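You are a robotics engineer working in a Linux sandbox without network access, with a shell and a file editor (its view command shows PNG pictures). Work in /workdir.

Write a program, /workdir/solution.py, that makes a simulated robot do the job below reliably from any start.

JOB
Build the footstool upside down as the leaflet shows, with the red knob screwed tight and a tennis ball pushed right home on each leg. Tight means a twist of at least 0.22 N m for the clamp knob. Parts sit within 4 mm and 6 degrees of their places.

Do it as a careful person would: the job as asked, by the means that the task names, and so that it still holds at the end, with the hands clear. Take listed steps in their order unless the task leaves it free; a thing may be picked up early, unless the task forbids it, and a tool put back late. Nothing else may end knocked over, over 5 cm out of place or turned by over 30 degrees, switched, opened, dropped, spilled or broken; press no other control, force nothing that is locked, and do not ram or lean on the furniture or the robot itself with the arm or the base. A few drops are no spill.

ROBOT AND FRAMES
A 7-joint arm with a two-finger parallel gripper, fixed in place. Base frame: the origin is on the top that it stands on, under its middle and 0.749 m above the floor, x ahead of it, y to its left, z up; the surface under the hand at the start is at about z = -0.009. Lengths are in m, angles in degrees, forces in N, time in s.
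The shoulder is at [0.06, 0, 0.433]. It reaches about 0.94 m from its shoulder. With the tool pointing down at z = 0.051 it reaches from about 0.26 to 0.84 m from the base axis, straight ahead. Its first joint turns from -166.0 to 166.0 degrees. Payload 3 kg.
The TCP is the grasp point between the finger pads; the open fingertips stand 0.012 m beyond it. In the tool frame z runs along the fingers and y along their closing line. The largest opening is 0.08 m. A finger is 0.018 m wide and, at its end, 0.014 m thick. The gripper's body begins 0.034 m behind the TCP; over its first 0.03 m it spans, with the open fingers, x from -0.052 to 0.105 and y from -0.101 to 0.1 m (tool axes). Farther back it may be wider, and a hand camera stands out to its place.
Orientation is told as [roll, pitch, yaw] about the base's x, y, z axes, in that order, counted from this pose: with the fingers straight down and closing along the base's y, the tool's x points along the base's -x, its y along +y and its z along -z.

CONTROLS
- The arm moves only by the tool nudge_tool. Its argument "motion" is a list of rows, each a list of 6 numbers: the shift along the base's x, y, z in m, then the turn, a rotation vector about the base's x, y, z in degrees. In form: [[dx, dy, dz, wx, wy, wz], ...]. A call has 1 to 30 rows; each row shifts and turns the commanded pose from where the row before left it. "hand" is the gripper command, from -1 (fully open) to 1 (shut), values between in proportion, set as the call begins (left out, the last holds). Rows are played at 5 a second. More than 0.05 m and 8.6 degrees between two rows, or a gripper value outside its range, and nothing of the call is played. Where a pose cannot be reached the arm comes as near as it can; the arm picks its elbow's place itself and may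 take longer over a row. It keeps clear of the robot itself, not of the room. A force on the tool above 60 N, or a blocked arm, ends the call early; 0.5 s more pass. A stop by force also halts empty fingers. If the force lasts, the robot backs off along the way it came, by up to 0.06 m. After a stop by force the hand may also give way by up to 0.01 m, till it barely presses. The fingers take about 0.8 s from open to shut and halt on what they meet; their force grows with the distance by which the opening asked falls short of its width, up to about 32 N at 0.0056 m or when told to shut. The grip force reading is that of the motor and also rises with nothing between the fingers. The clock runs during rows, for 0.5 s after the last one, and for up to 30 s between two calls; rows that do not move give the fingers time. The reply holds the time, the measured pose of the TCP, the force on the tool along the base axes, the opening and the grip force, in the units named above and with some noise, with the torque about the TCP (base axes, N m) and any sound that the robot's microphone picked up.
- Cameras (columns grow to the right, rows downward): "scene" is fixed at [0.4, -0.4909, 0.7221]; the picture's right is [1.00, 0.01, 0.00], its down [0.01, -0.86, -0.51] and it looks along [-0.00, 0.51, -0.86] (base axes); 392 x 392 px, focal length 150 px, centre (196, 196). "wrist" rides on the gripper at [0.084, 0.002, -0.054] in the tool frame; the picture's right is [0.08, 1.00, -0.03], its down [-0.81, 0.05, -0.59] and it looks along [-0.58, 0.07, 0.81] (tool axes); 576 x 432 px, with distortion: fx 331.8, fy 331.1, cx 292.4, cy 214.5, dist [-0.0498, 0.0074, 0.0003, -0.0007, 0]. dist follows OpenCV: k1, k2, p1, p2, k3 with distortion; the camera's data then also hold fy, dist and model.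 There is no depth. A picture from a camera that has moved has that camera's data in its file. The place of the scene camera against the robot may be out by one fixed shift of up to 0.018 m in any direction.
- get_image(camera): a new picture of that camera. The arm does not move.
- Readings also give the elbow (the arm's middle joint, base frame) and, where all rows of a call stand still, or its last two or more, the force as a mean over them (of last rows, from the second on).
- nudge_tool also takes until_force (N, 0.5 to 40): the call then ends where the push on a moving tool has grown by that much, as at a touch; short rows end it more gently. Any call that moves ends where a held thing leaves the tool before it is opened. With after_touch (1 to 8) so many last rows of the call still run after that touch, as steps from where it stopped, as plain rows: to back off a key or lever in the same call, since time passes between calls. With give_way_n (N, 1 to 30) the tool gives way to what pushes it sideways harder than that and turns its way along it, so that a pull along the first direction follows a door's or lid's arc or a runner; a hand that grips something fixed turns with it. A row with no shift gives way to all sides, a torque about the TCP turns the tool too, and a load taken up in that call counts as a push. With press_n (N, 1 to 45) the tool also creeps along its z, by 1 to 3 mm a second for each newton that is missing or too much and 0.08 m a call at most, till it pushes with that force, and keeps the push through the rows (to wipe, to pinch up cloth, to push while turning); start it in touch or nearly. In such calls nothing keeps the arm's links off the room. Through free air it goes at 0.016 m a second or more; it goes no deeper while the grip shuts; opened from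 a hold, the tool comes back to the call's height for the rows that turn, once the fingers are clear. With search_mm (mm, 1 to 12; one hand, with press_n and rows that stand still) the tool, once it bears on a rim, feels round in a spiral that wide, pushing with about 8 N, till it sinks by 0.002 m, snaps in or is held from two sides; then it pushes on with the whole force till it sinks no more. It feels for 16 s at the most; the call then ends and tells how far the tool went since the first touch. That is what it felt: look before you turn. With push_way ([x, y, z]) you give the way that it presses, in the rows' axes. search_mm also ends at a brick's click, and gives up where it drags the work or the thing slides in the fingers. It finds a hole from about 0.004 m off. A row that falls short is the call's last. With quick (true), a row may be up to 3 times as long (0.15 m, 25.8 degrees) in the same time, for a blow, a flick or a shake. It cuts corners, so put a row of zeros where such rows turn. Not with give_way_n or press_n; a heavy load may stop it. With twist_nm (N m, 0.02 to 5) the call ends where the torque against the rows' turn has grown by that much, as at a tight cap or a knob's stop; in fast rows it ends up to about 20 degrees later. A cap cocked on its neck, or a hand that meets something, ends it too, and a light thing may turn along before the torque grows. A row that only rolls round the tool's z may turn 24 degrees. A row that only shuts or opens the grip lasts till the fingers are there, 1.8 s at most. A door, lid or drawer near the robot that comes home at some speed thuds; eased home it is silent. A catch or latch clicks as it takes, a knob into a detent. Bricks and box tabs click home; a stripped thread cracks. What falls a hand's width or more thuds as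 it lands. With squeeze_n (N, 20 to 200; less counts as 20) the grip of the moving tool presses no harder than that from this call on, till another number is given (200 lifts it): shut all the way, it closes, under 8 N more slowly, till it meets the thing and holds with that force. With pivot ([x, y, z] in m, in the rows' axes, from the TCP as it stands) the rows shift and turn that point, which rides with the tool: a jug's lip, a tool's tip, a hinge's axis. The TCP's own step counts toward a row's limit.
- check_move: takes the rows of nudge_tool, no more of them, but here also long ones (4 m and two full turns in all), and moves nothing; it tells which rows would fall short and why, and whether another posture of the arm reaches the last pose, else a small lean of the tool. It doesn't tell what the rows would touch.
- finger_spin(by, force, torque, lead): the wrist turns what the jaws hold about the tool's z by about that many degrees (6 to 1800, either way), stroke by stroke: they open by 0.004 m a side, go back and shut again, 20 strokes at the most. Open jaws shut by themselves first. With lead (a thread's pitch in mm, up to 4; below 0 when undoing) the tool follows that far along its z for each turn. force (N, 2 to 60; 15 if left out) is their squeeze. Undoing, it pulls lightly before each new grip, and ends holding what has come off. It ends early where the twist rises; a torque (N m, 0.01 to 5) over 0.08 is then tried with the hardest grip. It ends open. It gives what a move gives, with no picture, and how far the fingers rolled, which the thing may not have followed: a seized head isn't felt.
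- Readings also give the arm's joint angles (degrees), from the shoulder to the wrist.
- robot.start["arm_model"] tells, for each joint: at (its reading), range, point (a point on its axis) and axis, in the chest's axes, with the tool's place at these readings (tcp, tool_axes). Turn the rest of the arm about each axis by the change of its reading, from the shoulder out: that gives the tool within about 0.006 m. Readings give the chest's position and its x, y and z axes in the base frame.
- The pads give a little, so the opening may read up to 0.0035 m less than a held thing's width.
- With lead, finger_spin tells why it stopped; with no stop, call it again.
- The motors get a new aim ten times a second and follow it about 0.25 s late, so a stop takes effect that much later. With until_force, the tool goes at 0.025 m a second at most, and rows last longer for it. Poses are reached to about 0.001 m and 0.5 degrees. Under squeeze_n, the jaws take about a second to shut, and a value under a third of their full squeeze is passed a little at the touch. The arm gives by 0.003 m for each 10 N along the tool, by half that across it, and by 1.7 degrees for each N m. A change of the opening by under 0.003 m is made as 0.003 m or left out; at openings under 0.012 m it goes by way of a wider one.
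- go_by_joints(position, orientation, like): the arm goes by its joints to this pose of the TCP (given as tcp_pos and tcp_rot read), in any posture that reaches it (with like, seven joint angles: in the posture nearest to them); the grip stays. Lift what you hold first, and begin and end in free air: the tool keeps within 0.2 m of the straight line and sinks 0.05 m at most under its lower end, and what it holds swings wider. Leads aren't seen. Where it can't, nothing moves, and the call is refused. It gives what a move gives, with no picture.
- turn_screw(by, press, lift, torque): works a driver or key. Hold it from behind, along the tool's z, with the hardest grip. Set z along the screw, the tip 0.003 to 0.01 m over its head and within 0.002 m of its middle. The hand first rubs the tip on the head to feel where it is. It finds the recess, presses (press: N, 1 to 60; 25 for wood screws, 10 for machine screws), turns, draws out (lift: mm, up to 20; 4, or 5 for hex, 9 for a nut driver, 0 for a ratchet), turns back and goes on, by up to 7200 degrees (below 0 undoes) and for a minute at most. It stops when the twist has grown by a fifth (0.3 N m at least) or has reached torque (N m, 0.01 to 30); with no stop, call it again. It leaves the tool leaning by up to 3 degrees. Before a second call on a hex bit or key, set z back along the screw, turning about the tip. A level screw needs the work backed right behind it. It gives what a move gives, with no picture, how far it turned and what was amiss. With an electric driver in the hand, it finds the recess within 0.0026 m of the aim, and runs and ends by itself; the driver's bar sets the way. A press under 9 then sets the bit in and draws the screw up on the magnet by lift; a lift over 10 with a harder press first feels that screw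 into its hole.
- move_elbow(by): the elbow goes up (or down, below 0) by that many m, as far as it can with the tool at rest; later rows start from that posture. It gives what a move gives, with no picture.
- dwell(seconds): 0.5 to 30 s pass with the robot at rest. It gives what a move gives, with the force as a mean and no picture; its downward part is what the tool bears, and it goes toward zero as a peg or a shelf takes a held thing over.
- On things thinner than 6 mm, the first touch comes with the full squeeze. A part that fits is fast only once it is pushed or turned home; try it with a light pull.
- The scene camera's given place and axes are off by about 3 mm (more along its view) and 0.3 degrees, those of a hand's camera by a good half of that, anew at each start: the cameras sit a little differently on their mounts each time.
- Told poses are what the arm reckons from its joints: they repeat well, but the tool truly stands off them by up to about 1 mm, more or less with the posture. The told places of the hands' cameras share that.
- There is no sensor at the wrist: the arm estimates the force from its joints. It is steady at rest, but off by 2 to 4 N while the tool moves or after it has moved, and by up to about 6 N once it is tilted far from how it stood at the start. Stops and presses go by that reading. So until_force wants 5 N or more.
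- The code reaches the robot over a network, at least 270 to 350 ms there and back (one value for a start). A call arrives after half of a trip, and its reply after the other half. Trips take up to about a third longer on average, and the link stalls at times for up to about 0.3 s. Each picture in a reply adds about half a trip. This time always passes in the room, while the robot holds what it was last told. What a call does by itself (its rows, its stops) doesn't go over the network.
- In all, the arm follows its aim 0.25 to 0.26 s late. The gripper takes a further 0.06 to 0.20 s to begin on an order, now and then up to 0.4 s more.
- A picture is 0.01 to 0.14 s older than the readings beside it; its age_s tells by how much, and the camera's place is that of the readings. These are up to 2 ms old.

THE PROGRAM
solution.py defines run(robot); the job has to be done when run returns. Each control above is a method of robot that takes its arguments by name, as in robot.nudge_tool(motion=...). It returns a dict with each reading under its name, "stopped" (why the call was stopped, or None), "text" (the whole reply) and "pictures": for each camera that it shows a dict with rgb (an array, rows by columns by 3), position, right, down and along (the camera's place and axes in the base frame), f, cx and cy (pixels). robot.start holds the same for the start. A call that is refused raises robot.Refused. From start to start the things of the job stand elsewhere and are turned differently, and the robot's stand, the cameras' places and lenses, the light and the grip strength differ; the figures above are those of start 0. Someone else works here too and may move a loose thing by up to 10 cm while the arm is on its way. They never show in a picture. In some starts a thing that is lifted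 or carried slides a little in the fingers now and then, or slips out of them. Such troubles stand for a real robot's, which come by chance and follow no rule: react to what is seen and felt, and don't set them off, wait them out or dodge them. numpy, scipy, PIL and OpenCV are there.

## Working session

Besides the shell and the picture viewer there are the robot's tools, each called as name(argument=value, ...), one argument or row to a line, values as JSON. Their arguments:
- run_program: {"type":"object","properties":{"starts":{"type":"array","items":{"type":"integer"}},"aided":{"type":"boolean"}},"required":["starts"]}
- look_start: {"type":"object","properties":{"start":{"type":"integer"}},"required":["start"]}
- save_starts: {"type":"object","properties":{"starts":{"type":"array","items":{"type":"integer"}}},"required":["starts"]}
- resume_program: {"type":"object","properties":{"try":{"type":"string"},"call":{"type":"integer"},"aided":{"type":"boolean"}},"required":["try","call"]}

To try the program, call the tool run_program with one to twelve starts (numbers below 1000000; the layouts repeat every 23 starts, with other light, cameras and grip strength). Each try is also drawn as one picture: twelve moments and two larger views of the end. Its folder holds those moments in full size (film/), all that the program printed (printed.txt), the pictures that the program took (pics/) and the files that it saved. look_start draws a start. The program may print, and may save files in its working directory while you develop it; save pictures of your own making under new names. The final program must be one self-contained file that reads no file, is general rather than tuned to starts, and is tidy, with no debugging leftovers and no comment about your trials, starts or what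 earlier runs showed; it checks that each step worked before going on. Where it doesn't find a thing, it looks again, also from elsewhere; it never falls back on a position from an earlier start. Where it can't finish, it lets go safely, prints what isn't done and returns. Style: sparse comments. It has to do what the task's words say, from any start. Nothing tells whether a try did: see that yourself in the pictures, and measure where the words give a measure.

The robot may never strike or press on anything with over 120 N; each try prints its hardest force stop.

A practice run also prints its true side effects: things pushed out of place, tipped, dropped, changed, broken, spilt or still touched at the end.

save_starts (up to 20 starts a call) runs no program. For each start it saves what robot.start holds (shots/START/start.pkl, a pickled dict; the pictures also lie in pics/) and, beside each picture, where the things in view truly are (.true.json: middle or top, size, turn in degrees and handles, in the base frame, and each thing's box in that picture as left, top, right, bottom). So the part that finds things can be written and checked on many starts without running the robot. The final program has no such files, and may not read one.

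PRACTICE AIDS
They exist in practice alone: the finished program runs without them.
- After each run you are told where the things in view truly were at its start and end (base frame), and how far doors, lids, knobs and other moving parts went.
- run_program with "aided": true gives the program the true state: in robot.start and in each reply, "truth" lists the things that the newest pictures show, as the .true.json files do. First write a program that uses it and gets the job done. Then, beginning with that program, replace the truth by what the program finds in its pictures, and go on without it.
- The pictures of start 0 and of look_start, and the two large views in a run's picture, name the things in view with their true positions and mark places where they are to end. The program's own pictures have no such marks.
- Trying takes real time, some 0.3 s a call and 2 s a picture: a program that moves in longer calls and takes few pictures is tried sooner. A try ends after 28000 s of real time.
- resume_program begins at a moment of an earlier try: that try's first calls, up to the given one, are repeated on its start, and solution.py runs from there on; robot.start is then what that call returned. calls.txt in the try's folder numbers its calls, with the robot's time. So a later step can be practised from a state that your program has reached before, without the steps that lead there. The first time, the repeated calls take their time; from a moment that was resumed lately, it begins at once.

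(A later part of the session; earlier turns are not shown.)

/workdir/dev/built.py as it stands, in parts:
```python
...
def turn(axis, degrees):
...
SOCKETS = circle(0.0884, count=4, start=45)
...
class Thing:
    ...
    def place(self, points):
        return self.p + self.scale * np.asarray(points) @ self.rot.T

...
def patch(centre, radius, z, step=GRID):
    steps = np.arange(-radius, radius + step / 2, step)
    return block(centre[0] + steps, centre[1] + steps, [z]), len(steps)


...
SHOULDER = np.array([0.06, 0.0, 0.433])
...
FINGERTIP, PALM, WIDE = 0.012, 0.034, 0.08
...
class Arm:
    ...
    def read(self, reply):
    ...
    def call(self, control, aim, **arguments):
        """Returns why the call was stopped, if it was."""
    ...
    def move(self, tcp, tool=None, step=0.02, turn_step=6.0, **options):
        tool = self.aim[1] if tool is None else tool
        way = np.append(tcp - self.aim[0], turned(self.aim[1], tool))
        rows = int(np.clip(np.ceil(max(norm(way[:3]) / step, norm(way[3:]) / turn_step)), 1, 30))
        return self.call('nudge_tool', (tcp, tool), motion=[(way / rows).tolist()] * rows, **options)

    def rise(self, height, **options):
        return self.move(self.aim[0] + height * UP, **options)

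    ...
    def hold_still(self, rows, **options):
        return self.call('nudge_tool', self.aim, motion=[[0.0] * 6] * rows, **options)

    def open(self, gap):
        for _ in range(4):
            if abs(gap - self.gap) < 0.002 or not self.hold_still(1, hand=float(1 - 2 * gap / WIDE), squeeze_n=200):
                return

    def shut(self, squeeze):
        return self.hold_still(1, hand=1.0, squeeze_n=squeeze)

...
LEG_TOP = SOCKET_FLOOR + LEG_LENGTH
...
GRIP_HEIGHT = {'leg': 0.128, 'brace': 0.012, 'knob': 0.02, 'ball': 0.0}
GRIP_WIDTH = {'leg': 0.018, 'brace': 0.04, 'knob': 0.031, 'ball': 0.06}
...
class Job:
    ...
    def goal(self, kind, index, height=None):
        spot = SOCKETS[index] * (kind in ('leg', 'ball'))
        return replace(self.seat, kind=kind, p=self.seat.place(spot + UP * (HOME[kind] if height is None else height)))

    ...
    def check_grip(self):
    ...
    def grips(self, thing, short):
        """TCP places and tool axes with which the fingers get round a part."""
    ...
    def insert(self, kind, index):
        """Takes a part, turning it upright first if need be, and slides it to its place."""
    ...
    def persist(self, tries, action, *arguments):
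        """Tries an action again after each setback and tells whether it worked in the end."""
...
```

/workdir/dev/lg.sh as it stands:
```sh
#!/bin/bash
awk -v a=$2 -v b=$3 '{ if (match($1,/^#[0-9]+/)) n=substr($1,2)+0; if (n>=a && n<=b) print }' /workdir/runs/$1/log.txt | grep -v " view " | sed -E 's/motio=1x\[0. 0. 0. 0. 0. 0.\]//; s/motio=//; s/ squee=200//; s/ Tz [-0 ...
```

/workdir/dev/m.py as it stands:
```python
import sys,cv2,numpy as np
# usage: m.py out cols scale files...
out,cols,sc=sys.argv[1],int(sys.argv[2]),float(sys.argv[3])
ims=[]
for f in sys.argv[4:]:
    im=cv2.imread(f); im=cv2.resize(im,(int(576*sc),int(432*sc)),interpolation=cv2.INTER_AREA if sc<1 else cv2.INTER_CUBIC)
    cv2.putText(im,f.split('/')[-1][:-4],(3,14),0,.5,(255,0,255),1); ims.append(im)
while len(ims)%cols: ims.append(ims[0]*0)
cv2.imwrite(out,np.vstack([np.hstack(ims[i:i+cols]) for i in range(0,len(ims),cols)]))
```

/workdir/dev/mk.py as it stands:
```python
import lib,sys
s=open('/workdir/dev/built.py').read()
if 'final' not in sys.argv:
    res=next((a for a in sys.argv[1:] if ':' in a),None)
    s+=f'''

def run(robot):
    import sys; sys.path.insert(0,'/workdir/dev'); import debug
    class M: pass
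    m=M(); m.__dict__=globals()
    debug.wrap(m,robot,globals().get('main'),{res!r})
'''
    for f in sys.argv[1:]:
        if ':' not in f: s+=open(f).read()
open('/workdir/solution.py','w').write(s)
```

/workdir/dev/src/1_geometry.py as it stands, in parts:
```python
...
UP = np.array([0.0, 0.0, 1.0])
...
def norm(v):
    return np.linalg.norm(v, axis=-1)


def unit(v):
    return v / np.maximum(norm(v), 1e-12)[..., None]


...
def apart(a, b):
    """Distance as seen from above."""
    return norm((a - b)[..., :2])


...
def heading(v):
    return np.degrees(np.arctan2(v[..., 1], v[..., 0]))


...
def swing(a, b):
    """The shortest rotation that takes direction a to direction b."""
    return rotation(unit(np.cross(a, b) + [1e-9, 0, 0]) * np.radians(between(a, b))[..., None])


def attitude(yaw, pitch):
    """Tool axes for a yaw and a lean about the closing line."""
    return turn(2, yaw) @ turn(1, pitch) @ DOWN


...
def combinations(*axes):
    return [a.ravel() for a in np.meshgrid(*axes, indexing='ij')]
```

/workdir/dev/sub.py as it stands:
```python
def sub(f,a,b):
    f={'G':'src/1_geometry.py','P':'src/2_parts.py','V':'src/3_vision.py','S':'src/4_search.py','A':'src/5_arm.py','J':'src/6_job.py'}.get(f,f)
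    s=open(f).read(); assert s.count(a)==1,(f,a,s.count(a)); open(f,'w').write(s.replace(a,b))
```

```bash
cd /workdir/dev; cat x6.py; cat debug.py | head -120
```

```text
def main(job):
    job.state['q']=1; job.log(job.arm.q,job.arm.reply['elbow'])
    job.arm.call('move_elbow', job.arm.aim, by=0.3); job.log(job.arm.reply['elbow'])
    job.find_seat()
    job.tighten(30,.32)
    job.find_seat()
"""dev only: wraps the built program with logging"""
import pickle,traceback,time,numpy as np
def wrap(B,robot,main=None,resume=None):
    np.set_printoptions(precision=1,suppress=True,linewidth=200)
    f=open('log.txt','w'); state=dict(truth=robot.start.get('truth',[]),n=0); views=[]
    def log(*a): print(*a,file=f,flush=True)
    def short(v):
        if isinstance(v,list) and v and isinstance(v[0],list): return f'{len(v)}x{np.sum(v,0)*[1e3,1e3,1e3,1,1,1]}'
        return np.round(v,3).tolist()
    class R:
        Refused=robot.Refused; start=robot.start
        def __getattr__(s,name):
            def call(**k):
                r=getattr(robot,name)(**k); state['n']+=1
                if 'truth' in r: state['truth']=r['truth']
                if name!='get_image':
                    ex={a:b for a,b in r.items() if a not in ('t','tcp_pos','tcp_rot','wrist_force','wrist_torque','finger_gap','grasp_force','stopped','text','pictures','truth','joint angles','elbow','chest position','chest axes','arm_model') and 'allow' not in a and 'stopped' not in a and 'mean' not in a and 'stops so' not in a}
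                    arg=np.round(k['like']).astype(int) if 'like' in k else ' '.join(f'{a[:5]}={short(b)}' for a,b in k.items() if a!='push_way')
                    log(f"  #{state['n']} {name[:5]}",arg,'->',f"t{r['t']:.0f}",np.array(r['tcp_pos'])*1e3,np.array(r['tcp_rot']),'F',np.array(r['wrist_force']),'Tz',r['wrist_torque'][2],'gap',round(r['finger_gap']*1e3,1),(r['stopped'] or '').replace('the force on the tool ','').replace('stopped in ','').replace('changed by as much as was asked','touch')[:45].split('touch')[0],str(list(ex.values()))[:110] if ex else '',np.round(r['joint angles']).astype(int) if name in('finger_spin','move_elbow') or state.get('q') else '')
                return r
            return call
    def kind(t): return t['name'].split()[-1]
    def true(th):
        T=[t for t in state['truth'] if kind(t)==th.kind]
        if not T: return 'no truth'
        mid=th.place([0,0,.066]) if th.kind=='seat' else th.middle+(th.kind=='ball')*.0013*th.axis
        t=min(T,key=lambda t:np.linalg.norm(t['centre']-mid)); e=(mid-t['centre'])*1e3
        return f"err {e} tool {e@job.arm.tool} tilt {th.tilt:.1f}/{t['tilt']} yaw {B.heading(th.rot[:,0]):.1f}/{t['yaw']}"
    def desc(t): return f"{t.kind} {t.p*1e3} s{t.support:.2f} {true(t)}"
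    def hook(cls,name,after=None,before=None):
        old=getattr(cls,name)
        def new(s,*a,**k):
            if before: before(s,*a)
            r=old(s,*a,**k)
            if after: after(s,r,*a)
            return r
        setattr(cls,name,new)
    old=B.View.__init__
    def vinit(s,picture,tcp,tool,gap,mount):
        old(s,picture,tcp,tool,gap,mount); s.n=state['n']; s.i=len(views)
        views.append(dict(n=s.n,args=({k:v for k,v in picture.items() if k!='rgb'},tcp,tool,gap),truth=state['truth'],held=job.held.__dict__.copy() if state.get('job') and job.held else None))
        log(f'  #{s.n} view {s.i}')
    B.View.__init__=vinit
    stocks=[]
    def stock(s,r,V,c,rad,*a):
        stocks.append(dict(views=[v.i for v in V],centre=c,radius=rad,seat=s.seat.__dict__.copy(),done=list(s.placed)))
        for t in r: log(' FOUND',desc(t))
    hook(B.Job,'take_stock',stock)
    hook(B.Job,'calibrate',lambda s,r,*a:log(' CAL',desc(r),f'k {r.scale:.3f}',s.arm.mount*1e3))
    hook(B.Job,'bring',lambda s,r,*a:log(' HELD',desc(s.in_hand()),'rel',s.held.p*1e3))
    hook(B.Job,'inspect',lambda s,r,*a:log(' INSPECT',*a,round(r*1e3,1)))
    hook(B.Job,'put_down',None,lambda s,*a:log('PUTDOWN',s.held.kind))
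    hook(B.Job,'fetch',lambda s,r,*a:log(' GOT',desc(r),'rel pitch',round(np.degrees(np.arctan2(s.held.axis[0],-s.held.axis[2]))),s.held.p*1e3),lambda s,*a:save())
    hook(B.Job,'track_seat',lambda s,r,*a:log(' SEAT',r,desc(s.seat)))
    hook(B.Job,'find_seat',lambda s,r,*a:log(' FINDSEAT',desc(s.seat)))
    hook(B.Job,'sink',lambda s,r,*a:r or log(' STUCK',desc(s.in_hand())))
    def lf(s,*a):
        T=[t for v in views for t in v['truth'] if 'leaflet' in t['name']]
        log(' LEAFLET',s.leaflet.p*1e3,f'{s.leaflet.support:.2f}',T and ((s.leaflet.p-T[0]['centre'])[:2]*1e3,round((B.heading(s.leaflet.rot[:,0])-T[0]['yaw']+180)%360-180)))
    hook(B.Job,'tighten',lambda s,r,*a:log('TIGHT',r,state.pop('tw',None)))
    hook(B.Job,'stroke',lambda s,r,*a:state.setdefault('tw',[]).append(round(float(r),2)))
    hook(B.Job,'gauge',None,lf)
    hook(B.Job,'let_go',None,lambda s,*a:log(' LETGO',desc(s.in_hand())))
    saves={}
    def pack(v):
        if isinstance(v,B.Thing): return ('T',{k:np.copy(x) if isinstance(x,np.ndarray) else x for k,x in v.__dict__.items()})
        return [pack(x) for x in v] if isinstance(v,list) else v
    def unpack(v):
        if isinstance(v,tuple) and v[0]=='T': return B.Thing(**v[1])
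        return [unpack(x) for x in v] if isinstance(v,list) else v
    def save(): saves[state['n']]=dict({k:pack(v) for k,v in job.__dict__.items() if k not in('arm','log','state','desc')},mount=job.arm.mount.copy())
    hook(B.Job,'fit_part',None,lambda s,*a:(save(),log('STEP',*a,f"at #{state['n']} cpu {time.process_time():.0f}")))
    def pr(*a): save(); log('PRINT',*a)
    B.print=pr
    job=B.Job(R()); state['job']=1; job.log=log; job.state=state; job.desc=desc
    if resume:
        name,n=resume.split(':'); S=pickle.load(open(f'/workdir/runs/{name}/data.pkl','rb'))['saves']; S=dict(S[max(k for k in S if k<=int(n))]); state['n']=int(n)
        job.arm.mount[:]=S.pop('mount'); job.__dict__.update({k:unpack(v) for k,v in S.items()}); B.Job.survey=B.Job.make_room=lambda s:None
        fp=B.Job.fit_part; B.Job.fit_part=lambda s,*a:a in s.done or fp(s,*a)
    try: (main or B.Job.build)(job)
    except Exception as e: log(traceback.format_exc()); print('CRASH',repr(e))
    log('END',job.done)
    pickle.dump(dict(saves=saves,views=views,stocks=stocks,mount=job.arm.mount,seat=job.seat and job.seat.__dict__,leaflet=job.leaflet and job.leaflet.__dict__),open('data.pkl','wb'))
```

```bash
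cd /workdir/dev && python3 - <<'E'
from sub import sub
sub('J','''            if abs(self.arm.q[2]) > 80:  # straight moves near the base swing the elbow far out
                self.arm.call('move_elbow', self.arm.aim, by=0.3)
''','')
sub('J','''(LEG_TOP - PALM + 0.01)), 0.03, [yaw])''','''(LEG_TOP - PALM + 0.01)), 0.06, [yaw])''')
E
cat src/3_vision.py | sed -n 1,152p; cat lib.py; cat t12.py; cat x3.py
```

```text
# ---------------------------------------------------------------- measuring in pictures

FINGER = [block([-0.011, 0.011], [-0.001, 0.016], [-0.013, 0.013]),
          np.vstack([block([-0.011, 0.011], [0, 0.017], [0.012]), block([-0.013, 0.013], [0, 0.029], [-0.025, -0.04])])]


class View:
    """A picture of the wrist camera. `mount` corrects the camera's told place and axes; all views share it."""

    def __init__(self, picture, tcp, tool, gap, mount):
        self.rgb = cv2.GaussianBlur(np.asarray(picture['rgb'], np.float32), (0, 0), 0.7)
        self.size = np.array(self.rgb.shape[1::-1])
        self.told_eye = np.array(picture['position'], float)
        axes = np.array([picture['right'], picture['down'], picture['along']], float).T
        self.told_axes = Rotation.from_matrix(axes).as_matrix()
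        self.focal = np.array([picture['f'], picture.get('fy', picture['f'])])
        self.centre = np.array([picture['cx'], picture['cy']]) - 0.5
        self.distortion = picture.get('dist', np.zeros(5))
        self.tcp, self.tool, self.mount = tcp, tool, mount
        self.fingers = [tcp + ((f + [0, gap / 2, 0]) * [1, side, 1]) @ tool.T for f in FINGER for side in (-1, 1)]

    @property
    def eye(self):
        return self.told_eye + self.told_axes @ self.mount[:3]

    def pixels(self, points, change=0.0):
        mount = self.mount + change
        c = ((points - self.told_eye) @ self.told_axes - mount[:3]) @ rotation(mount[3:])
        x, y = (c[..., i] / np.maximum(c[..., 2], 0.01) for i in (0, 1))
        k1, k2, p1, p2, k3 = self.distortion
        r = np.minimum(x * x + y * y, 2.0)
        gain = 1 + r * (k1 + r * (k2 + r * k3)) + 2 * (p1 * y + p2 * x)
        return np.stack([x * gain + p2 * r, y * gain + p1 * r], -1) * self.focal + self.centre

    def mask(self, pieces, margin=0):
        mask = np.zeros(self.rgb.shape[:2], np.uint8)
        for piece in pieces:
            cv2.fillConvexPoly(mask, cv2.convexHull(np.round(self.pixels(piece)).astype(np.int32)), 1)
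        return cv2.dilate(mask, np.ones((2 * margin + 1,) * 2, np.uint8)) > 0

    @cached_property
    def blind(self):
        blind = self.mask(self.fingers, 4)
        blind[:3] = blind[-3:] = blind[:, :3] = blind[:, -3:] = True
        return blind

    @cached_property
    def cues(self):
        """For each kind a picture that is higher by about 1 or more on such a thing than around it."""
        light = np.log(self.rgb + 10)
        r, g, b = np.moveaxis(light, -1, 0)
        metal = (light.min(-1) - 0.6 * light.max(-1)) / 0.25
        detail = np.abs(b - cv2.GaussianBlur(b, (0, 0), 3))
        felt = (g - b - 1.5 * np.maximum(r - g, 0) - 1.5 * np.maximum(g - r - 0.15, 0)) / 0.35
        cues = {'felt': felt, 'ball': felt + g / 0.35, 'glare': 5 * np.maximum(light.max(-1) - 5.38, 0),
                'knob': (r - g - 0.5 * np.abs(g - b)) / 0.3,
                'leg': (0.4 * light.min(-1) - 1.1 * light.max(-1) - np.maximum(2.5 * (g - r), r - g)) / 0.4,
                'leaflet': np.minimum(light.min(-1) - np.maximum(light.max(-1), np.median(r) - 0.4), -0.15) / 0.2,
                'print': np.minimum(cv2.GaussianBlur(np.minimum(detail, 0.2), (0, 0), 8) / 0.08, 1),
                'brace': metal, 'seat': metal}
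        return {name: cue.astype(np.float16) for name, cue in cues.items()}

    def nearest(self, image, uv):
        i = np.clip(np.round(uv), 0, self.size - 1).astype(int)
        return image[i[..., 1], i[..., 0]]

    def screened(self, things):
        screens = [t.place(piece) for t in things if t.kind != 'seat' for piece in PIECES.get(t.kind, ())]
        screens += [t.place(piece) for t in things for piece in SCREENS.get(t.kind, ())]
        return self.blind | self.mask(screens, 2)

    def outline(self, thing, others=()):
        """Points on the thing's unhidden outline, and their outward normals in the picture."""
        pieces = [thing.place(piece) for piece in PIECES[thing.kind]]
        points, normals = [], []
        for piece in pieces:
            uv = self.pixels(piece)
            order = cv2.convexHull(uv.astype(np.float32), returnPoints=False)[:, 0]
            order = np.append(order, order[0])
            sides = np.diff(uv[order], axis=0)
            run = np.append(0, np.cumsum(norm(sides)))
            stations = np.arange(min(1.5, run[-1] / 2), run[-1], 3.0)
            points.append(np.stack([np.interp(stations, run, c) for c in piece[order].T], -1))
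            normals.append(unit(sides[np.searchsorted(run, stations) - 1])[:, ::-1] * [1, -1])
        points, normals = np.vstack(points), np.vstack(normals)
        uv = self.pixels(points)
        hidden = self.nearest(self.screened([*others] + [thing] * (thing.kind == 'seat')), uv)
        hidden |= self.nearest(self.mask(pieces), uv + 2 * normals)
        return points[~hidden], normals[~hidden]

    def edges(self, kind, uv, normals, reach):
        """For each point, how far along its normal an edge of that kind of thing lies (NaN: nowhere)."""
        steps = np.arange(-reach - 3, reach + 3.1, 0.5)
        where = (uv[:, None] + steps[:, None] * normals[:, None]).astype(np.float32)
        colour, cue = (cv2.remap(image, where, None, cv2.INTER_CUBIC, borderMode=cv2.BORDER_REPLICATE)
                       for image in (self.rgb, self.cues[kind].astype(np.float32)))
        slope = norm(colour[:, 7:-5] - colour[:, 5:-7])
        total = np.cumsum(cue, 1)
        fall = (total[:, 5:-7] - total[:, :-12] - total[:, 11:-1] + total[:, 6:-6]) / 5
        before, here, after = slope[:, :-2], slope[:, 1:-1], slope[:, 2:]
        steps, fall = steps[7:-7], fall[:, 1:-1]
        merit = np.sqrt(here) * np.minimum(fall, 1.5) * np.exp(-(steps / reach) ** 2)
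        merit *= (here >= before) & (here > after) & (here > 3) & (fall > 0.2)
        peak = steps + 0.25 * (after - before) / np.maximum(2 * here - before - after, 1e-6)
        return np.where(merit.max(1) > 0, peak[np.arange(len(uv)), merit.argmax(1)], np.nan)


def leeway(across=0.02, height=0.0, lean=0.0, yaw=0.0, scale=0.0):
    """Rows of likely changes to a thing: shift, turn and scale."""
    return np.diag([across, across, height, *np.radians([lean, lean, yaw]), scale])


def fit(guess, views, freedom, others=(), reach=0.006, calibrate=False):
    """Moves the guess till its outline lies on the pictures' edges; `support` is the share of it that does."""
    mount, swell = slice(7, 13), 13  # blur makes an outline look a little wider or narrower all round
    free = block_diag(freedom, calibrate * np.diag([0.002, 0.002, 0.003, 0.003, 0.003, 0.003]), 0.5)
    free = free[free.any(1)]
    x = np.zeros(len(free))
    support = 0.0
    for narrowing in (1, 1, 0.6, 0.35, 0.2, 0):
        thing = guess.varied(x @ free)
        matches, wanted = [], 0
        for view in views:
            points, normals = view.outline(thing, others)
            if len(points) < 8:
                continue
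            uv = view.pixels(points, (x @ free)[mount])
            width = np.clip(round(narrowing * reach * view.focal[0] / norm(thing.middle - view.eye)), 3, 30)
            offsets = view.edges(thing.kind, uv, normals, width)
            ok = np.isfinite(offsets)
            local = (points[ok] - thing.p) @ thing.rot / thing.scale
            matches.append((view, local, normals[ok], dot(uv, normals)[ok] + offsets[ok], np.full(ok.sum(), width / 4)))
            wanted += len(points)
        if sum(len(match[1]) for match in matches) < 10:
            return replace(guess, support=0.0)

        def misses(x):
            change = x @ free
            trial = guess.varied(change)
            return np.concatenate([dot(view.pixels(trial.place(local), change[mount]), normals) + change[swell] - goal
                                   for view, local, normals, goal, _ in matches])

        tolerance = np.concatenate([match[4] for match in matches])
        miss = misses(x)
        slopes = np.stack([misses(x + 1e-3 * e) - miss for e in np.eye(len(x))], -1) / 1e-3
        for _ in range(6):
            weighted = slopes.T * 0.25 / (1 + (miss / tolerance) ** 2)
            step = np.linalg.solve(weighted @ slopes + np.eye(len(x)), -weighted @ miss - x)
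            x, miss = x + step, miss + slopes @ step
        support = np.sum(np.abs(miss) < 1.3) / wanted
    views[0].mount += (x @ free)[mount]
    return replace(guess.varied(x @ free), support=support)
import glob,os
_src=''.join(open(f).read()+'\n\n' for f in sorted(glob.glob('/workdir/dev/src/*.py')))
open(f'/workdir/dev/.b{os.getpid()}','w').write(_src.rstrip()+'\n'); os.replace(f'/workdir/dev/.b{os.getpid()}','/workdir/dev/built.py')
from built import *
from ds import *
np.set_printoptions(precision=2,suppress=True,linewidth=200)
def mkview(d,mount):
    st=d['state']; return View(d['pic'],np.array(st['tcp_pos']),Rotation.from_euler('xyz',st['tcp_rot'],degrees=True).as_matrix()@DOWN,st['finger_gap'],mount)
def truethings(T):
    k=[t for t in T if 'seat' in t['name']]; k=k[0]['size'][0]/.26 if k else 1
    out=[]
    for t in T:
        n=t['name'].split()[-1]
        if n=='tray': continue
        p=np.array([*t['centre'][:2],t['foot_top_z'][0]])
        if n=='ball': p[2]=t['foot_top_z'][1]-BALL_RADIUS*k
        out.append(Thing(n,p,turn(2,t['yaw']),k if n!='leaflet' else t['size'][0]/.405))
    return out
def overlay(v,things,others=(),s=3,crop=True,size=None):
    im=cv2.resize(np.clip(v.rgb,0,255).astype('u1')[...,::-1],None,fx=s,fy=s,interpolation=cv2.INTER_CUBIC); U=[]
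    for t in things:
        P,N=v.outline(t,[o for o in others if o is not t])
        if not len(P): continue
        uv=v.pixels(P); o=v.edges(t.kind,uv,N,3); U.append(uv)
        for a,b in zip((uv+.5)*s-.5,o): cv2.circle(im,tuple(np.round(a).astype(int)),1,(0,255,0) if abs(b)<1.3 else (255,0,255),-1)
    if crop and U:
        U=np.vstack(U)*s; c=(U.min(0)+U.max(0))/2; w=int((U.max(0)-U.min(0)).max()+60); im=cv2.getRectSubPix(im,(w,w),tuple(np.round(c)))
    return cv2.resize(im,size,interpolation=cv2.INTER_AREA) if size else im
def sheet(ims,cols,f='/workdir/tmp/a.png'):
    ims=list(ims)
    while len(ims)%cols: ims.append(ims[0]*0)
    cv2.imwrite(f,np.vstack([np.hstack(ims[i:i+cols]) for i in range(0,len(ims),cols)]))
class Run:
    def __init__(s,d):
        s.dir=d if d.startswith('/') else '/workdir/runs/'+d; s.name=s.dir.split('/')[-1]; s.D=pickle.load(open(s.dir+'/data.pkl','rb'))
        s.files=sorted(glob.glob(s.dir+'/pics/*_wrist.png'),key=lambda f:int(f.split('/')[-1].split('_')[0])); s.V=s.D['views']; s.files=s.files[-len(s.V):]; s.seat=Thing(**s.D['seat']); s.k=s.seat.scale
        s.leaflet=s.D['leaflet'] and Thing(**s.D['leaflet'])
    def view(s,i):
        p,*a=s.V[i]['args']; return View(dict(p,rgb=cv2.imread(s.files[i])[...,::-1]),*a,s.D['mount'].copy())
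    def truth(s,i,kind=None): return [t for t in s.V[i]['truth'] if kind is None or t['name'].split()[-1]==kind]
    def at(s,n): return min(range(len(s.V)),key=lambda i:abs(s.V[i]['n']-n))
def runs(pat): return [Run(os.path.dirname(f)) for f in sorted(glob.glob(f'/workdir/runs/{pat}/data.pkl'))]
from dr import *
import time
ims=[]
for d in drops('02[67]*'):
    if d['kind'] not in sys.argv[1:] or not d['near']: continue
    r=d['r']; T=d['T']; c=np.array(T['centre']); s=f"{r.name[9:]:3}{d['kind']} tilt {T['tilt']:3}"
    for key,cen,rad in (('wide',at_height(d['at'],0),.3),('near',c+.01,.14)):
        V=[r.view(i) for i in d[key]]; t0=time.process_time()
        F=detect(d['kind'],V,cen,rad,r.seat.p[2],r.k,[r.seat,r.leaflet],True)
        TT=[np.array(t['centre']) for i in d['wide']+d['near'] for t in r.truth(i,d['kind'])]+[c]
        false=[f'{f.support:.2f}' for f in F if min(norm(f.middle-x) for x in TT)>.012]
        t=min(F,key=lambda t:norm(t.middle-c),default=None)
        if t and norm(t.middle-c)<.03:
            if t.kind=='ball': t=with_hole(t,V,[f for f in F if f is not t])
            s+=f" | {np.round((t.middle-c)*1e3).astype(int)} tilt {t.tilt:.0f} az {heading(t.axis):.0f} s{t.support:.2f}"
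            if key=='near': ims+=[overlay(v,[t],size=(130,130)) for v in V]
        else: s+=' | MISSED'
        s+=f" {'FALSE '+str(false) if false else ''} {time.process_time()-t0:.0f}s"
    print(s,flush=True)
sheet(ims,9)


def main(job):
    arm = job.arm
    rng = np.random.default_rng(int(abs(arm.tcp[0]) * 1e6))
    todo = [('leg', int(rng.integers(4))), ('brace', 0), ('knob', 0), ('ball', 0), ('ball', 2), ('ball', 3)]
    if job.state['n']:
        todo = [s for s in todo if STEPS.index(s) > len(job.done)]
    bring = job.bring

    def slipping(index):
        step = (job.held.kind, index)
        if step in todo:
            todo.remove(step)
            q = job.plan_placing(job.held, index)[1]
            stops = [arm.q] + route(arm.q, q, hand_shape(arm.gap, job.held), job.obstacles(0.015))
            f = rng.uniform(0, 0.6) * (len(stops) - 1)
            for s in stops[1:int(f) + 1]:
                arm.glide(s)
            arm.glide(stops[int(f)] + (f % 1) * (stops[int(f) + 1] - stops[int(f)]))
            job.log('DROP', step, job.in_hand().middle * 1e3)
            arm.move(arm.tcp + [*rng.uniform(-0.012, 0.012, 2), 0.01], turn(1, rng.uniform(-8, 8)) @ arm.tool)
            arm.move(arm.tcp + [*rng.uniform(-0.02, 0.02, 2), 0.02], turn(1, rng.uniform(-10, 10)) @ arm.tool, step=0.009, hand=float(1 - 2 * min(arm.gap + 0.008, WIDE) / WIDE))
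            arm.hold_still(5)
            arm.shut()
            job.check_grip()
        bring(index)

    type(job).bring = lambda self, index: slipping(index)
    job.build()
```

```bash
cd /workdir/dev && ./lg.sh 045_start236 128 140 170; grep -n "PRINT" ../runs/045_start236/log.txt | head
```

```text
 #129 nudge 16x[-0.1 0. -62.2 ] until=8 -> [179.6 341.1 11.3] [0. -0.2 -142.6] F [0.8 0. 2.6] gap 60.0 row 16: 
 #130 nudge hand=1.0 squee=36 -> [179.8 341. 11.3] [0. -0.2 -142.7] F [1. -0.4 1.6] gap 40.8 
 #131 nudge 7x[0. 0. 65. ] -> [179.3 340.9 76.4] [0. -0.2 -142.6] F [-0.4 -1.2 -1.2] gap 40.8 
 GOT brace [179.4 340.9 -1.4] s0.96 tool [0.4 0.3 66.2] tilt 0.0/0
 #132 nudge 11x[144.6 7.2 89.9 0.3 1. -33. ] -> [324. 348. 165.9] [-0.6 -0.8 -175.6] F [0.7 -1.1 -0.7] gap 40.8 
 #133 go_by [49 15 3 149 1 17 -133] -> [324.4 348.1 166. ] [-0.6 -0.8 -175.5] F [1.4 -1.3 -0.9] gap 40.8 
 #134 nudge 12x[133.4 -81.2 120.8 -0.9 -0.6 -32.9] -> [455.5 269.8 284.3] [0.2 -0.4 152.2] F [1.6 -1.6 2.3] gap 17.2 row 12: the held thing left the tool; the com ['thud'
PRINT Setback: the brace slipped out of the fingers above its place.
 #135 nudge 4x[0.4 -0. 60. ] -> [455.7 269.5 344.3] [0.2 -0.4 152.2] F [2.7 -0.6 1.5] gap 0.0 
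STEP brace 0 at #135 cpu 64
 SEAT False seat [457.2 267.3 -4.7] s1.00 tool [0. -0.4 0.2] tilt 0.0/0
 #137 go_by [24 -18 0 160 0 38 -36] -> [399.6 150.6 300.2] [0. 0. 59.9] F [1.4 -0.3 1. ] gap 0.0 
 #139 go_by [53 -14 0 148 0 46 83] -> [316.9 338.2 342.8] [-0.3 0.1 -29.9] F [-0.4 -1.8 1. ] gap 0.0 
 FINDSEAT seat [457.5 267.2 -4.7] s0.94 tool [-0.3 0.4 0.2] tilt 0.0/0
200:PRINT Setback: the brace slipped out of the fingers above its place.
217:PRINT Setback: the brace is not in its place.
264:PRINT Setback: the brace is nowhere to be seen.
314:PRINT Setback: the brace is nowhere to be seen.
364:PRINT Setback: the brace is nowhere to be seen.
413:PRINT Setback: the brace is nowhere to be seen.
464:PRINT Setback: the brace is nowhere to be seen.
515:PRINT Setback: the brace is nowhere to be seen.
518:PRINT Not done: brace, knob, ball 1, ball 2, ball 3, ball 4.
```

```bash
cd /workdir/dev && python3 - <<'E'
from sub import sub
sub('S','''    """Likely poses of things of a kind that lie anyhow."""
    places = np.vstack([patch(centre, radius, table + z, 0.005)[0] for z in np.arange(0.01, 0.07, 0.008)])
''','''    """Likely poses of things of a kind that lie anyhow. The brace may have been caught by the legs."""
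    heights = np.arange(0.01, 0.2 if kind == 'brace' else 0.07, 0.008)
    places = np.vstack([patch(centre, radius if z < 0.07 else 0.18, table + z, 0.005)[0] for z in heights])
''')
E
cat > x7.py <<'E'


def main(job):
    import os
    arm = job.arm
    cases = eval(open('/workdir/dev/x7.txt').read())
    bring = type(job).bring
    todo = []

    def slipping(self, index):
        bring(self, index)
        if todo:
            dx, dy, dz, yaw = todo.pop()
            arm.rise(dz / 1e3)
            arm.move(arm.tcp + [dx / 1e3, dy / 1e3, 0], turn(2, yaw) @ arm.tool)
            job.log('DROP', dx, dy, dz, yaw)
            arm.open(arm.gap + 0.008)
            arm.hold_still(5)
            arm.shut(20)
            job.check_grip()

    type(job).bring = slipping
    for case in cases:
        todo.append(case)
        ok = job.persist(3, job.fit_part, 'brace', 0)
        job.log('RESULT', case, ok)
        if not ok:
            break
        job.done.pop()
        job.placed.pop()
        job.loose.insert(0, job.goal('brace', 0))
E
echo "[(14,0,60,0),(-5,22,60,8),(25,25,50,-15),(-50,10,40,20)]" > x7.txt; grep -n "STEP\|FOUND brace" ../runs/045_start236/log.txt | head -8; python3 mk.py x7.py 045_start236:122
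```

```text
56: FOUND brace [179.3 340.7  -1.5] s0.99 err [-0.7 -0.3 -0.3] tool [-0.7 -0.2  0.3] tilt 0.0/0 yaw 37.3/-143.0
62:STEP leg 0 at #40 cpu 37
94:STEP leg 1 at #62 cpu 45
122:STEP leg 2 at #81 cpu 52
152:STEP leg 3 at #100 cpu 56
182:STEP brace 0 at #120 cpu 60
188: FOUND brace [179.5 340.9  -1.2] s0.99 err [-0.5 -0.1  0. ] tool [-0.3 -0.5 -0. ] tilt 0.0/0 yaw 37.3/-143.0
202:STEP brace 0 at #135 cpu 64
```

```bash
cd /workdir/dev && python3 mk.py x7.py 045_start236:120
```

```text
(no output)
```

resume_program(
  try="045_start236",
  call=120,
  aided=true,
)

```text
start 236: the program ran to its end; ended at 345 s after 26 calls; force stops 0; side effects: fs brace was dropped, not set down; picture: runs/049_start236/film.png
truly, at the start (base frame, m): footstool leg middle [0.79, 0.207, 0.073], turned -20.0 degrees; footstool leg middle [0.09, 0.245, 0.073], turned 108.0 degrees; footstool leg middle [0.725, 0.206, 0.073], turned 135.0 degrees; footstool leg middle [0.061, 0.274, 0.073], turned 98.0 degrees; cross brace middle [0.18, 0.341, 0.006], turned -143.0 degrees; tennis ball middle [0.771, 0.285, 0.027], turned 9.0 degrees; tennis ball middle [0.678, 0.284, 0.027], turned 89.0 degrees; tennis ball middle [0.769, 0.377, 0.027], turned -175.0 degrees; tennis ball middle [0.677, 0.376, 0.027], turned 140.0 degrees; clamp knob middle [0.19, 0.207, 0.009], turned -42.0 degrees; brace tray middle [0.164, 0.318, 0.009], turned 148.0 degrees; footstool seat middle [0.457, 0.267, 0.059], turned -118.0 degrees
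truly, at the end (base frame, m): footstool leg middle [0.539, 0.292, 0.091], turned -8.0 degrees; footstool leg middle [0.376, 0.243, 0.091], turned 68.0 degrees; footstool leg middle [0.482, 0.186, 0.091], turned -174.0 degrees; footstool leg middle [0.433, 0.349, 0.091], turned 20.0 degrees; cross brace middle [0.418, 0.293, 0.025], turned 153.0 degrees; tennis ball middle [0.771, 0.285, 0.027], turned 9.0 degrees; tennis ball middle [0.678, 0.284, 0.027], turned 89.0 degrees; tennis ball middle [0.769, 0.377, 0.027], turned -175.0 degrees; tennis ball middle [0.677, 0.376, 0.027], turned 140.0 degrees; clamp knob middle [0.191, 0.207, 0.009], turned -42.0 degrees; footstool seat middle [0.457, 0.267, 0.059], turned -118.0 degrees; tennis ball tray middle [0.724, 0.298, 0.009], turned -179.0 degrees; brace tray middle [0.165, 0.318, 0.009], turned 148.0 degrees; footstool leaflet middle [0.735, 0.049, 0.119], turned -176.0 degrees
```

```bash
cd /workdir/dev && cut -c1-190 ../runs/049_start236/log.txt | grep -v "view\|go_by"; ls ../runs/049_start236/film | tail -3
```

```text
STEP brace 0 at #120 cpu 0
  #121 nudge motio=1x[0. 0. 0. 0. 0. 0.] hand=-1.0 squee=200 -> t286 [538.1 291.5 245.3] [ 0.1  0.5 27.5] F [ 1.9 -2.7  0.1] Tz -0.08 gap 80.0   
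 FOUND brace [179.2 340.9  -1.7] s0.99 err [-0.8 -0.1 -0.5] tool [-0.3 -0.8  0.5] tilt 0.0/0 yaw 37.3/-143.0
 FOUND knob [190.1 207.1  -1.2] s0.97 err [0.1 0.1 0.3] tool [ 0.1  0.1 -0.3] tilt 0.0/0 yaw 0.0/-42.0
  #126 nudge motio=1x[0. 0. 0. 0. 0. 0.] hand=-0.5 squee=200 -> t297 [190.7 416.1 208. ] [  -0.1    0.  -105.1] F [ 1.2 -1.   3. ] Tz 0.0 gap 60.0   
  #129 nudge motio=16x[  0.1   0.1 -61.8   0.   -0.    0. ] until=8 -> t304 [179.5 341.2  11.1] [   0.    -0.1 -142.7] F [-0.3 -0.8  1.9] Tz 0.03 gap 60.0 row 16:   
  #130 nudge motio=1x[0. 0. 0. 0. 0. 0.] hand=1.0 squee=36 -> t306 [179.4 341.2  11.1] [   0.    -0.1 -142.7] F [-0.8 -1.   1.6] Tz 0.1 gap 40.8   
  #131 nudge motio=7x[ 0.  0. 65.  0.  0.  0.] -> t308 [179.  340.6  76.4] [   0.    -0.1 -142.7] F [ 0.3 -0.5 -2.4] Tz -0.1 gap 40.8   
 GOT brace [179.2 341.   -1.5] s0.96 err [  0.2   0.  -65.3] tool [ 0.3  0.1 65.3] tilt 0.0/0 yaw 37.3/-143.0 rel pitch 0 [-0.2  0.  12.6]
  #132 nudge motio=5x[-0.4 -0.7 80.3 -0.   0.  -0. ] -> t310 [179.  340.4 157. ] [   0.    -0.1 -142.7] F [-0.6 -0.1  0.8] Tz -0.08 gap 40.8   
  #133 nudge motio=20x[278.4 -73.2 100.6   0.   -0.1 -65.7] -> t315 [444.6 276.9 250.5] [ -0.1  -0.2 154.7] F [-1.8 -0.1  0.7] Tz 0.0 gap 24.0 row 20: the held thing left the tool; the com  
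PRINT Setback: the brace slipped out of the fingers.
  #134 nudge motio=4x[ 0.1 -0.1 60.   0.   0.   0. ] -> t317 [444.2 277.  311.3] [  0.   -0.2 154.7] F [-0.1 -1.7  0.8] Tz -0.1 gap 0.0   
STEP brace 0 at #134 cpu 4
  #135 nudge motio=1x[0. 0. 0. 0. 0. 0.] hand=-1.0 squee=200 -> t318 [444.2 276.9 310.8] [  0.   -0.2 154.7] F [-0.1 -1.7  0.7] Tz -0.1 gap 80.0   
 FOUND brace [417.1 292.6  16.8] s0.90 err [-0.9 -0.4 -1. ] tool [ 0.6 -0.7  1. ] tilt 0.0/0 yaw 62.7/153.0
PRINT Setback: the brace cannot be gripped where it is.
  #140 nudge motio=3x[ 0.   0.2 59.9  0.   0.   0. ] -> t330 [374.2 307.8 265.4] [ -0.1   0.  -30. ] F [ 0.9 -0.5  0.7] Tz -0.12 gap 80.0   
STEP brace 0 at #140 cpu 6
 FOUND brace [417.2 292.8  17. ] s0.95 err [-0.8 -0.2 -0.8] tool [-0.8 -0.2  0.8] tilt 0.0/0 yaw 62.7/153.0
PRINT Setback: the brace cannot be gripped where it is.
  #145 nudge motio=4x[-0.2  0.5 60.1  0.   0.   0. ] -> t345 [478.5 337.8 286.4] [   0.1    0.  -150.1] F [ 1.  -0.9  0.1] Tz 0.01 gap 80.0   
RESULT (14, 0, 60, 0) False
END [('leg', 0), ('leg', 1), ('leg', 2), ('leg', 3)]
09_249s.png
10_297s.png
11_345s.png
```

```bash
cd /workdir/dev && ls ../runs/049_start236/pics | grep png | tail -6; python3 m.py /workdir/tmp/a.png 2 1 $(ls ../runs/049_start236/pics/*wrist.png | tail -4)
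```

```text
156_wrist.png
160_wrist.png
170_wrist.png
172_wrist.png
176_wrist.png
178_wrist.png
```

View /workdir/tmp/a.png

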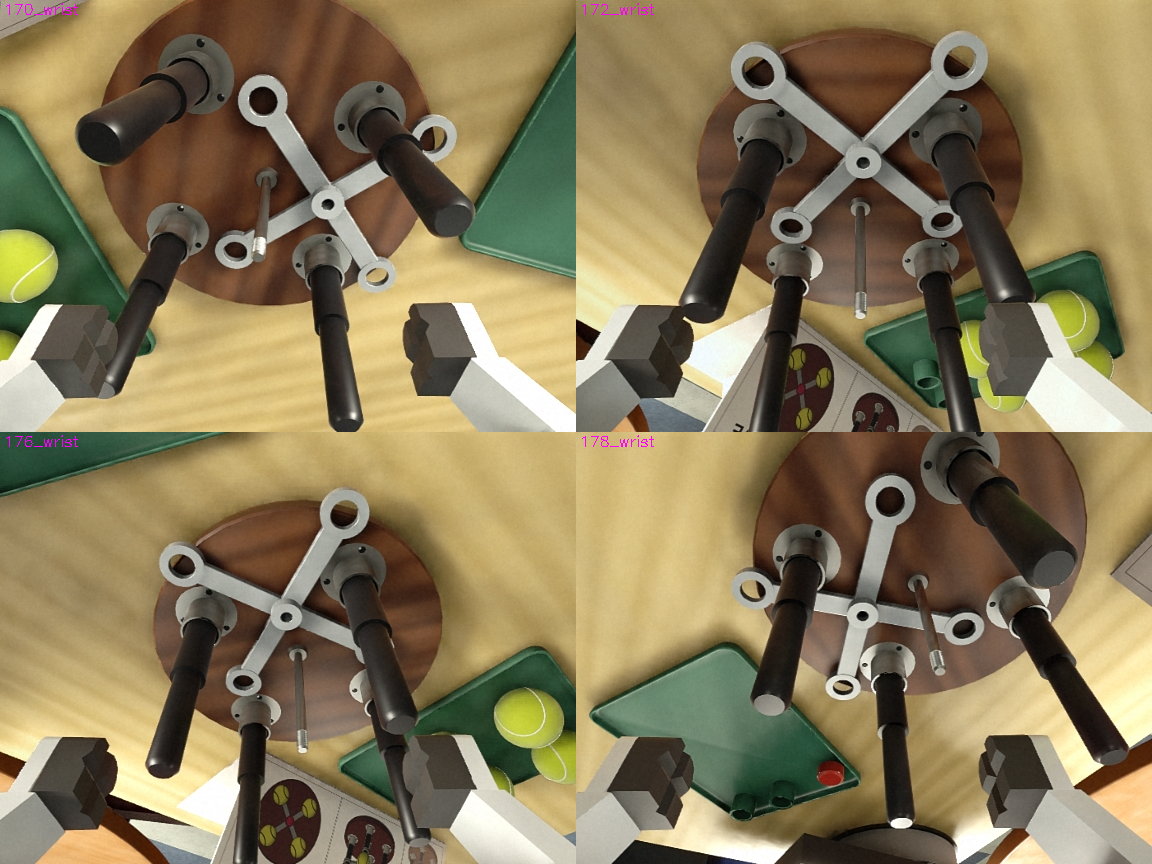

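```bash
cd /workdir/runs && for b in 024 025 031 036 041 045; do n=$(ls -d ${b}_* | wc -l); echo "batch $b: $n"; grep -H "PRINT" ${b}_*/log.txt | grep -i "slip\|slid\|fell\|left" | sed 's/log.txt:PRINT//' | cut -c1-120; done
```

```text
batch 024: 10
batch 025: 8
025_start10/ brace: the brace slipped out of the fingers
025_start8/ leg: the leg slipped out of the fingers
batch 031: 11
031_start24/ Setback: the brace slipped out of the fingers.
031_start25/ Setback: the ball slipped out of the fingers.
031_start30/ Setback: the leg slipped out of the fingers.
031_start31/ Setback: the brace slipped out of the fingers.
031_start32/ Setback: the leg slipped out of the fingers.
batch 036: 10
036_start35/ Setback: the brace slipped out of the fingers.
036_start38/ Setback: the leg was sliding out of the fingers.
batch 041: 10
041_start100/ Setback: the leg was sliding out of the fingers.
041_start100/ Setback: the brace slipped out of the fingers.
041_start25/ Setback: the leg slipped out of the fingers.
041_start34/ Setback: the brace slipped out of the fingers.
041_start38/ Setback: the brace slipped out of the fingers.
batch 045: 12
045_start236/ Setback: the brace slipped out of the fingers above its place.
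```

```bash
cd /workdir/dev && python3 - <<'E'
from sub import sub
sub('J','''        heights = [GRIP_HEIGHT[kind]]
        if kind == 'brace':
            frame, yaws, pitches = thing.rot, np.arange(0, 360, 90), np.arange(-12, 13, 3)
        elif lying and kind != 'ball':
            frame = swing(UP, thing.axis) @ turn(2, heading(thing.axis))
            heights = [0.135, 0.115, 0.095] if kind == 'leg' else [0.013]
        heights, yaws, pitches = combinations(heights, yaws, pitches)
        tools = frame @ attitude(yaws, pitches)
        tcp = thing.place(np.outer(heights, UP)) + short * unit(SHOULDER - thing.p)
''','''        heights = [GRIP_HEIGHT[kind]]
        if kind == 'brace':
            frame, yaws, pitches = thing.rot, np.arange(0, 360, 90), np.arange(-12, 13, 3)
        elif lying and kind != 'ball':
            frame = swing(UP, thing.axis) @ turn(2, heading(thing.axis))
            heights = [0.135, 0.115, 0.095] if kind == 'leg' else [0.013]
        sides = [-norm(SOCKETS[0]), norm(SOCKETS[0])] if by_ring else [0]
        heights, sides, yaws, pitches = combinations(heights, sides, yaws + 45 * by_ring, pitches * (1 + 3 * by_ring))
        tools = frame @ attitude(yaws, pitches)
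        tcp = thing.place(np.outer(heights, UP) + sides[:, None] * turn(2, yaws)[:, :, 0])
        tcp += short * unit(SHOULDER - thing.p)
''')
sub('J','''    def grips(self, thing, short):
''','''    def grips(self, thing, short, by_ring):
''')
sub('J','''        for short in (0, 0.005, 0.009):
            tcp, tools = self.grips(thing, short)
''','''        for short, by_ring in [(0, False), (0.005, False), (0.009, False)] + [(0, True)] * (kind == 'brace'):
            tcp, tools = self.grips(thing, short, by_ring)
''')
sub('J','''        if abs(arm.gap - GRIP_WIDTH[kind] * thing.scale) > 0.004:
''','''        by_ring = kind == 'brace' and apart(tcp, fine.p) > 0.05
        if abs(arm.gap - (RING_WIDTH if by_ring else GRIP_WIDTH[kind]) * thing.scale) > 0.004:
''')
sub('P','BRACE_HEIGHT = 0.015','BRACE_HEIGHT, RING_WIDTH = 0.015, 0.033')
E
sed -n 1,92p src/1_geometry.py | grep -n -A8 "def attitude\|def combinations\|def turn("; echo "[(14,0,60,0),(-5,22,60,8),(25,25,50,-15),(-50,10,40,20)]" > x7.txt;  python3 mk.py x7.py 049_start236:134
```

```text
47:def turn(axis, degrees):
48-    a = np.radians(degrees)
49-    i, j = (axis + 1) % 3, (axis + 2) % 3
50-    m = np.zeros(np.shape(a) + (3, 3))
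51-    m[..., axis, axis] = 1
52-    m[..., i, i] = m[..., j, j] = np.cos(a)
53-    m[..., j, i] = np.sin(a)
54-    m[..., i, j] = -np.sin(a)
55-    return m
--
72:def attitude(yaw, pitch):
73-    """Tool axes for a yaw and a lean about the closing line."""
74-    return turn(2, yaw) @ turn(1, pitch) @ DOWN
75-
76-
77-def circle(radius, z=0.0, count=48, start=0.0):
78-    return turn(2, start + np.arange(count) * 360 / count) @ np.array([radius, 0, z])
79-
80-
--
91:def combinations(*axes):
92-    return [a.ravel() for a in np.meshgrid(*axes, indexing='ij')]
```

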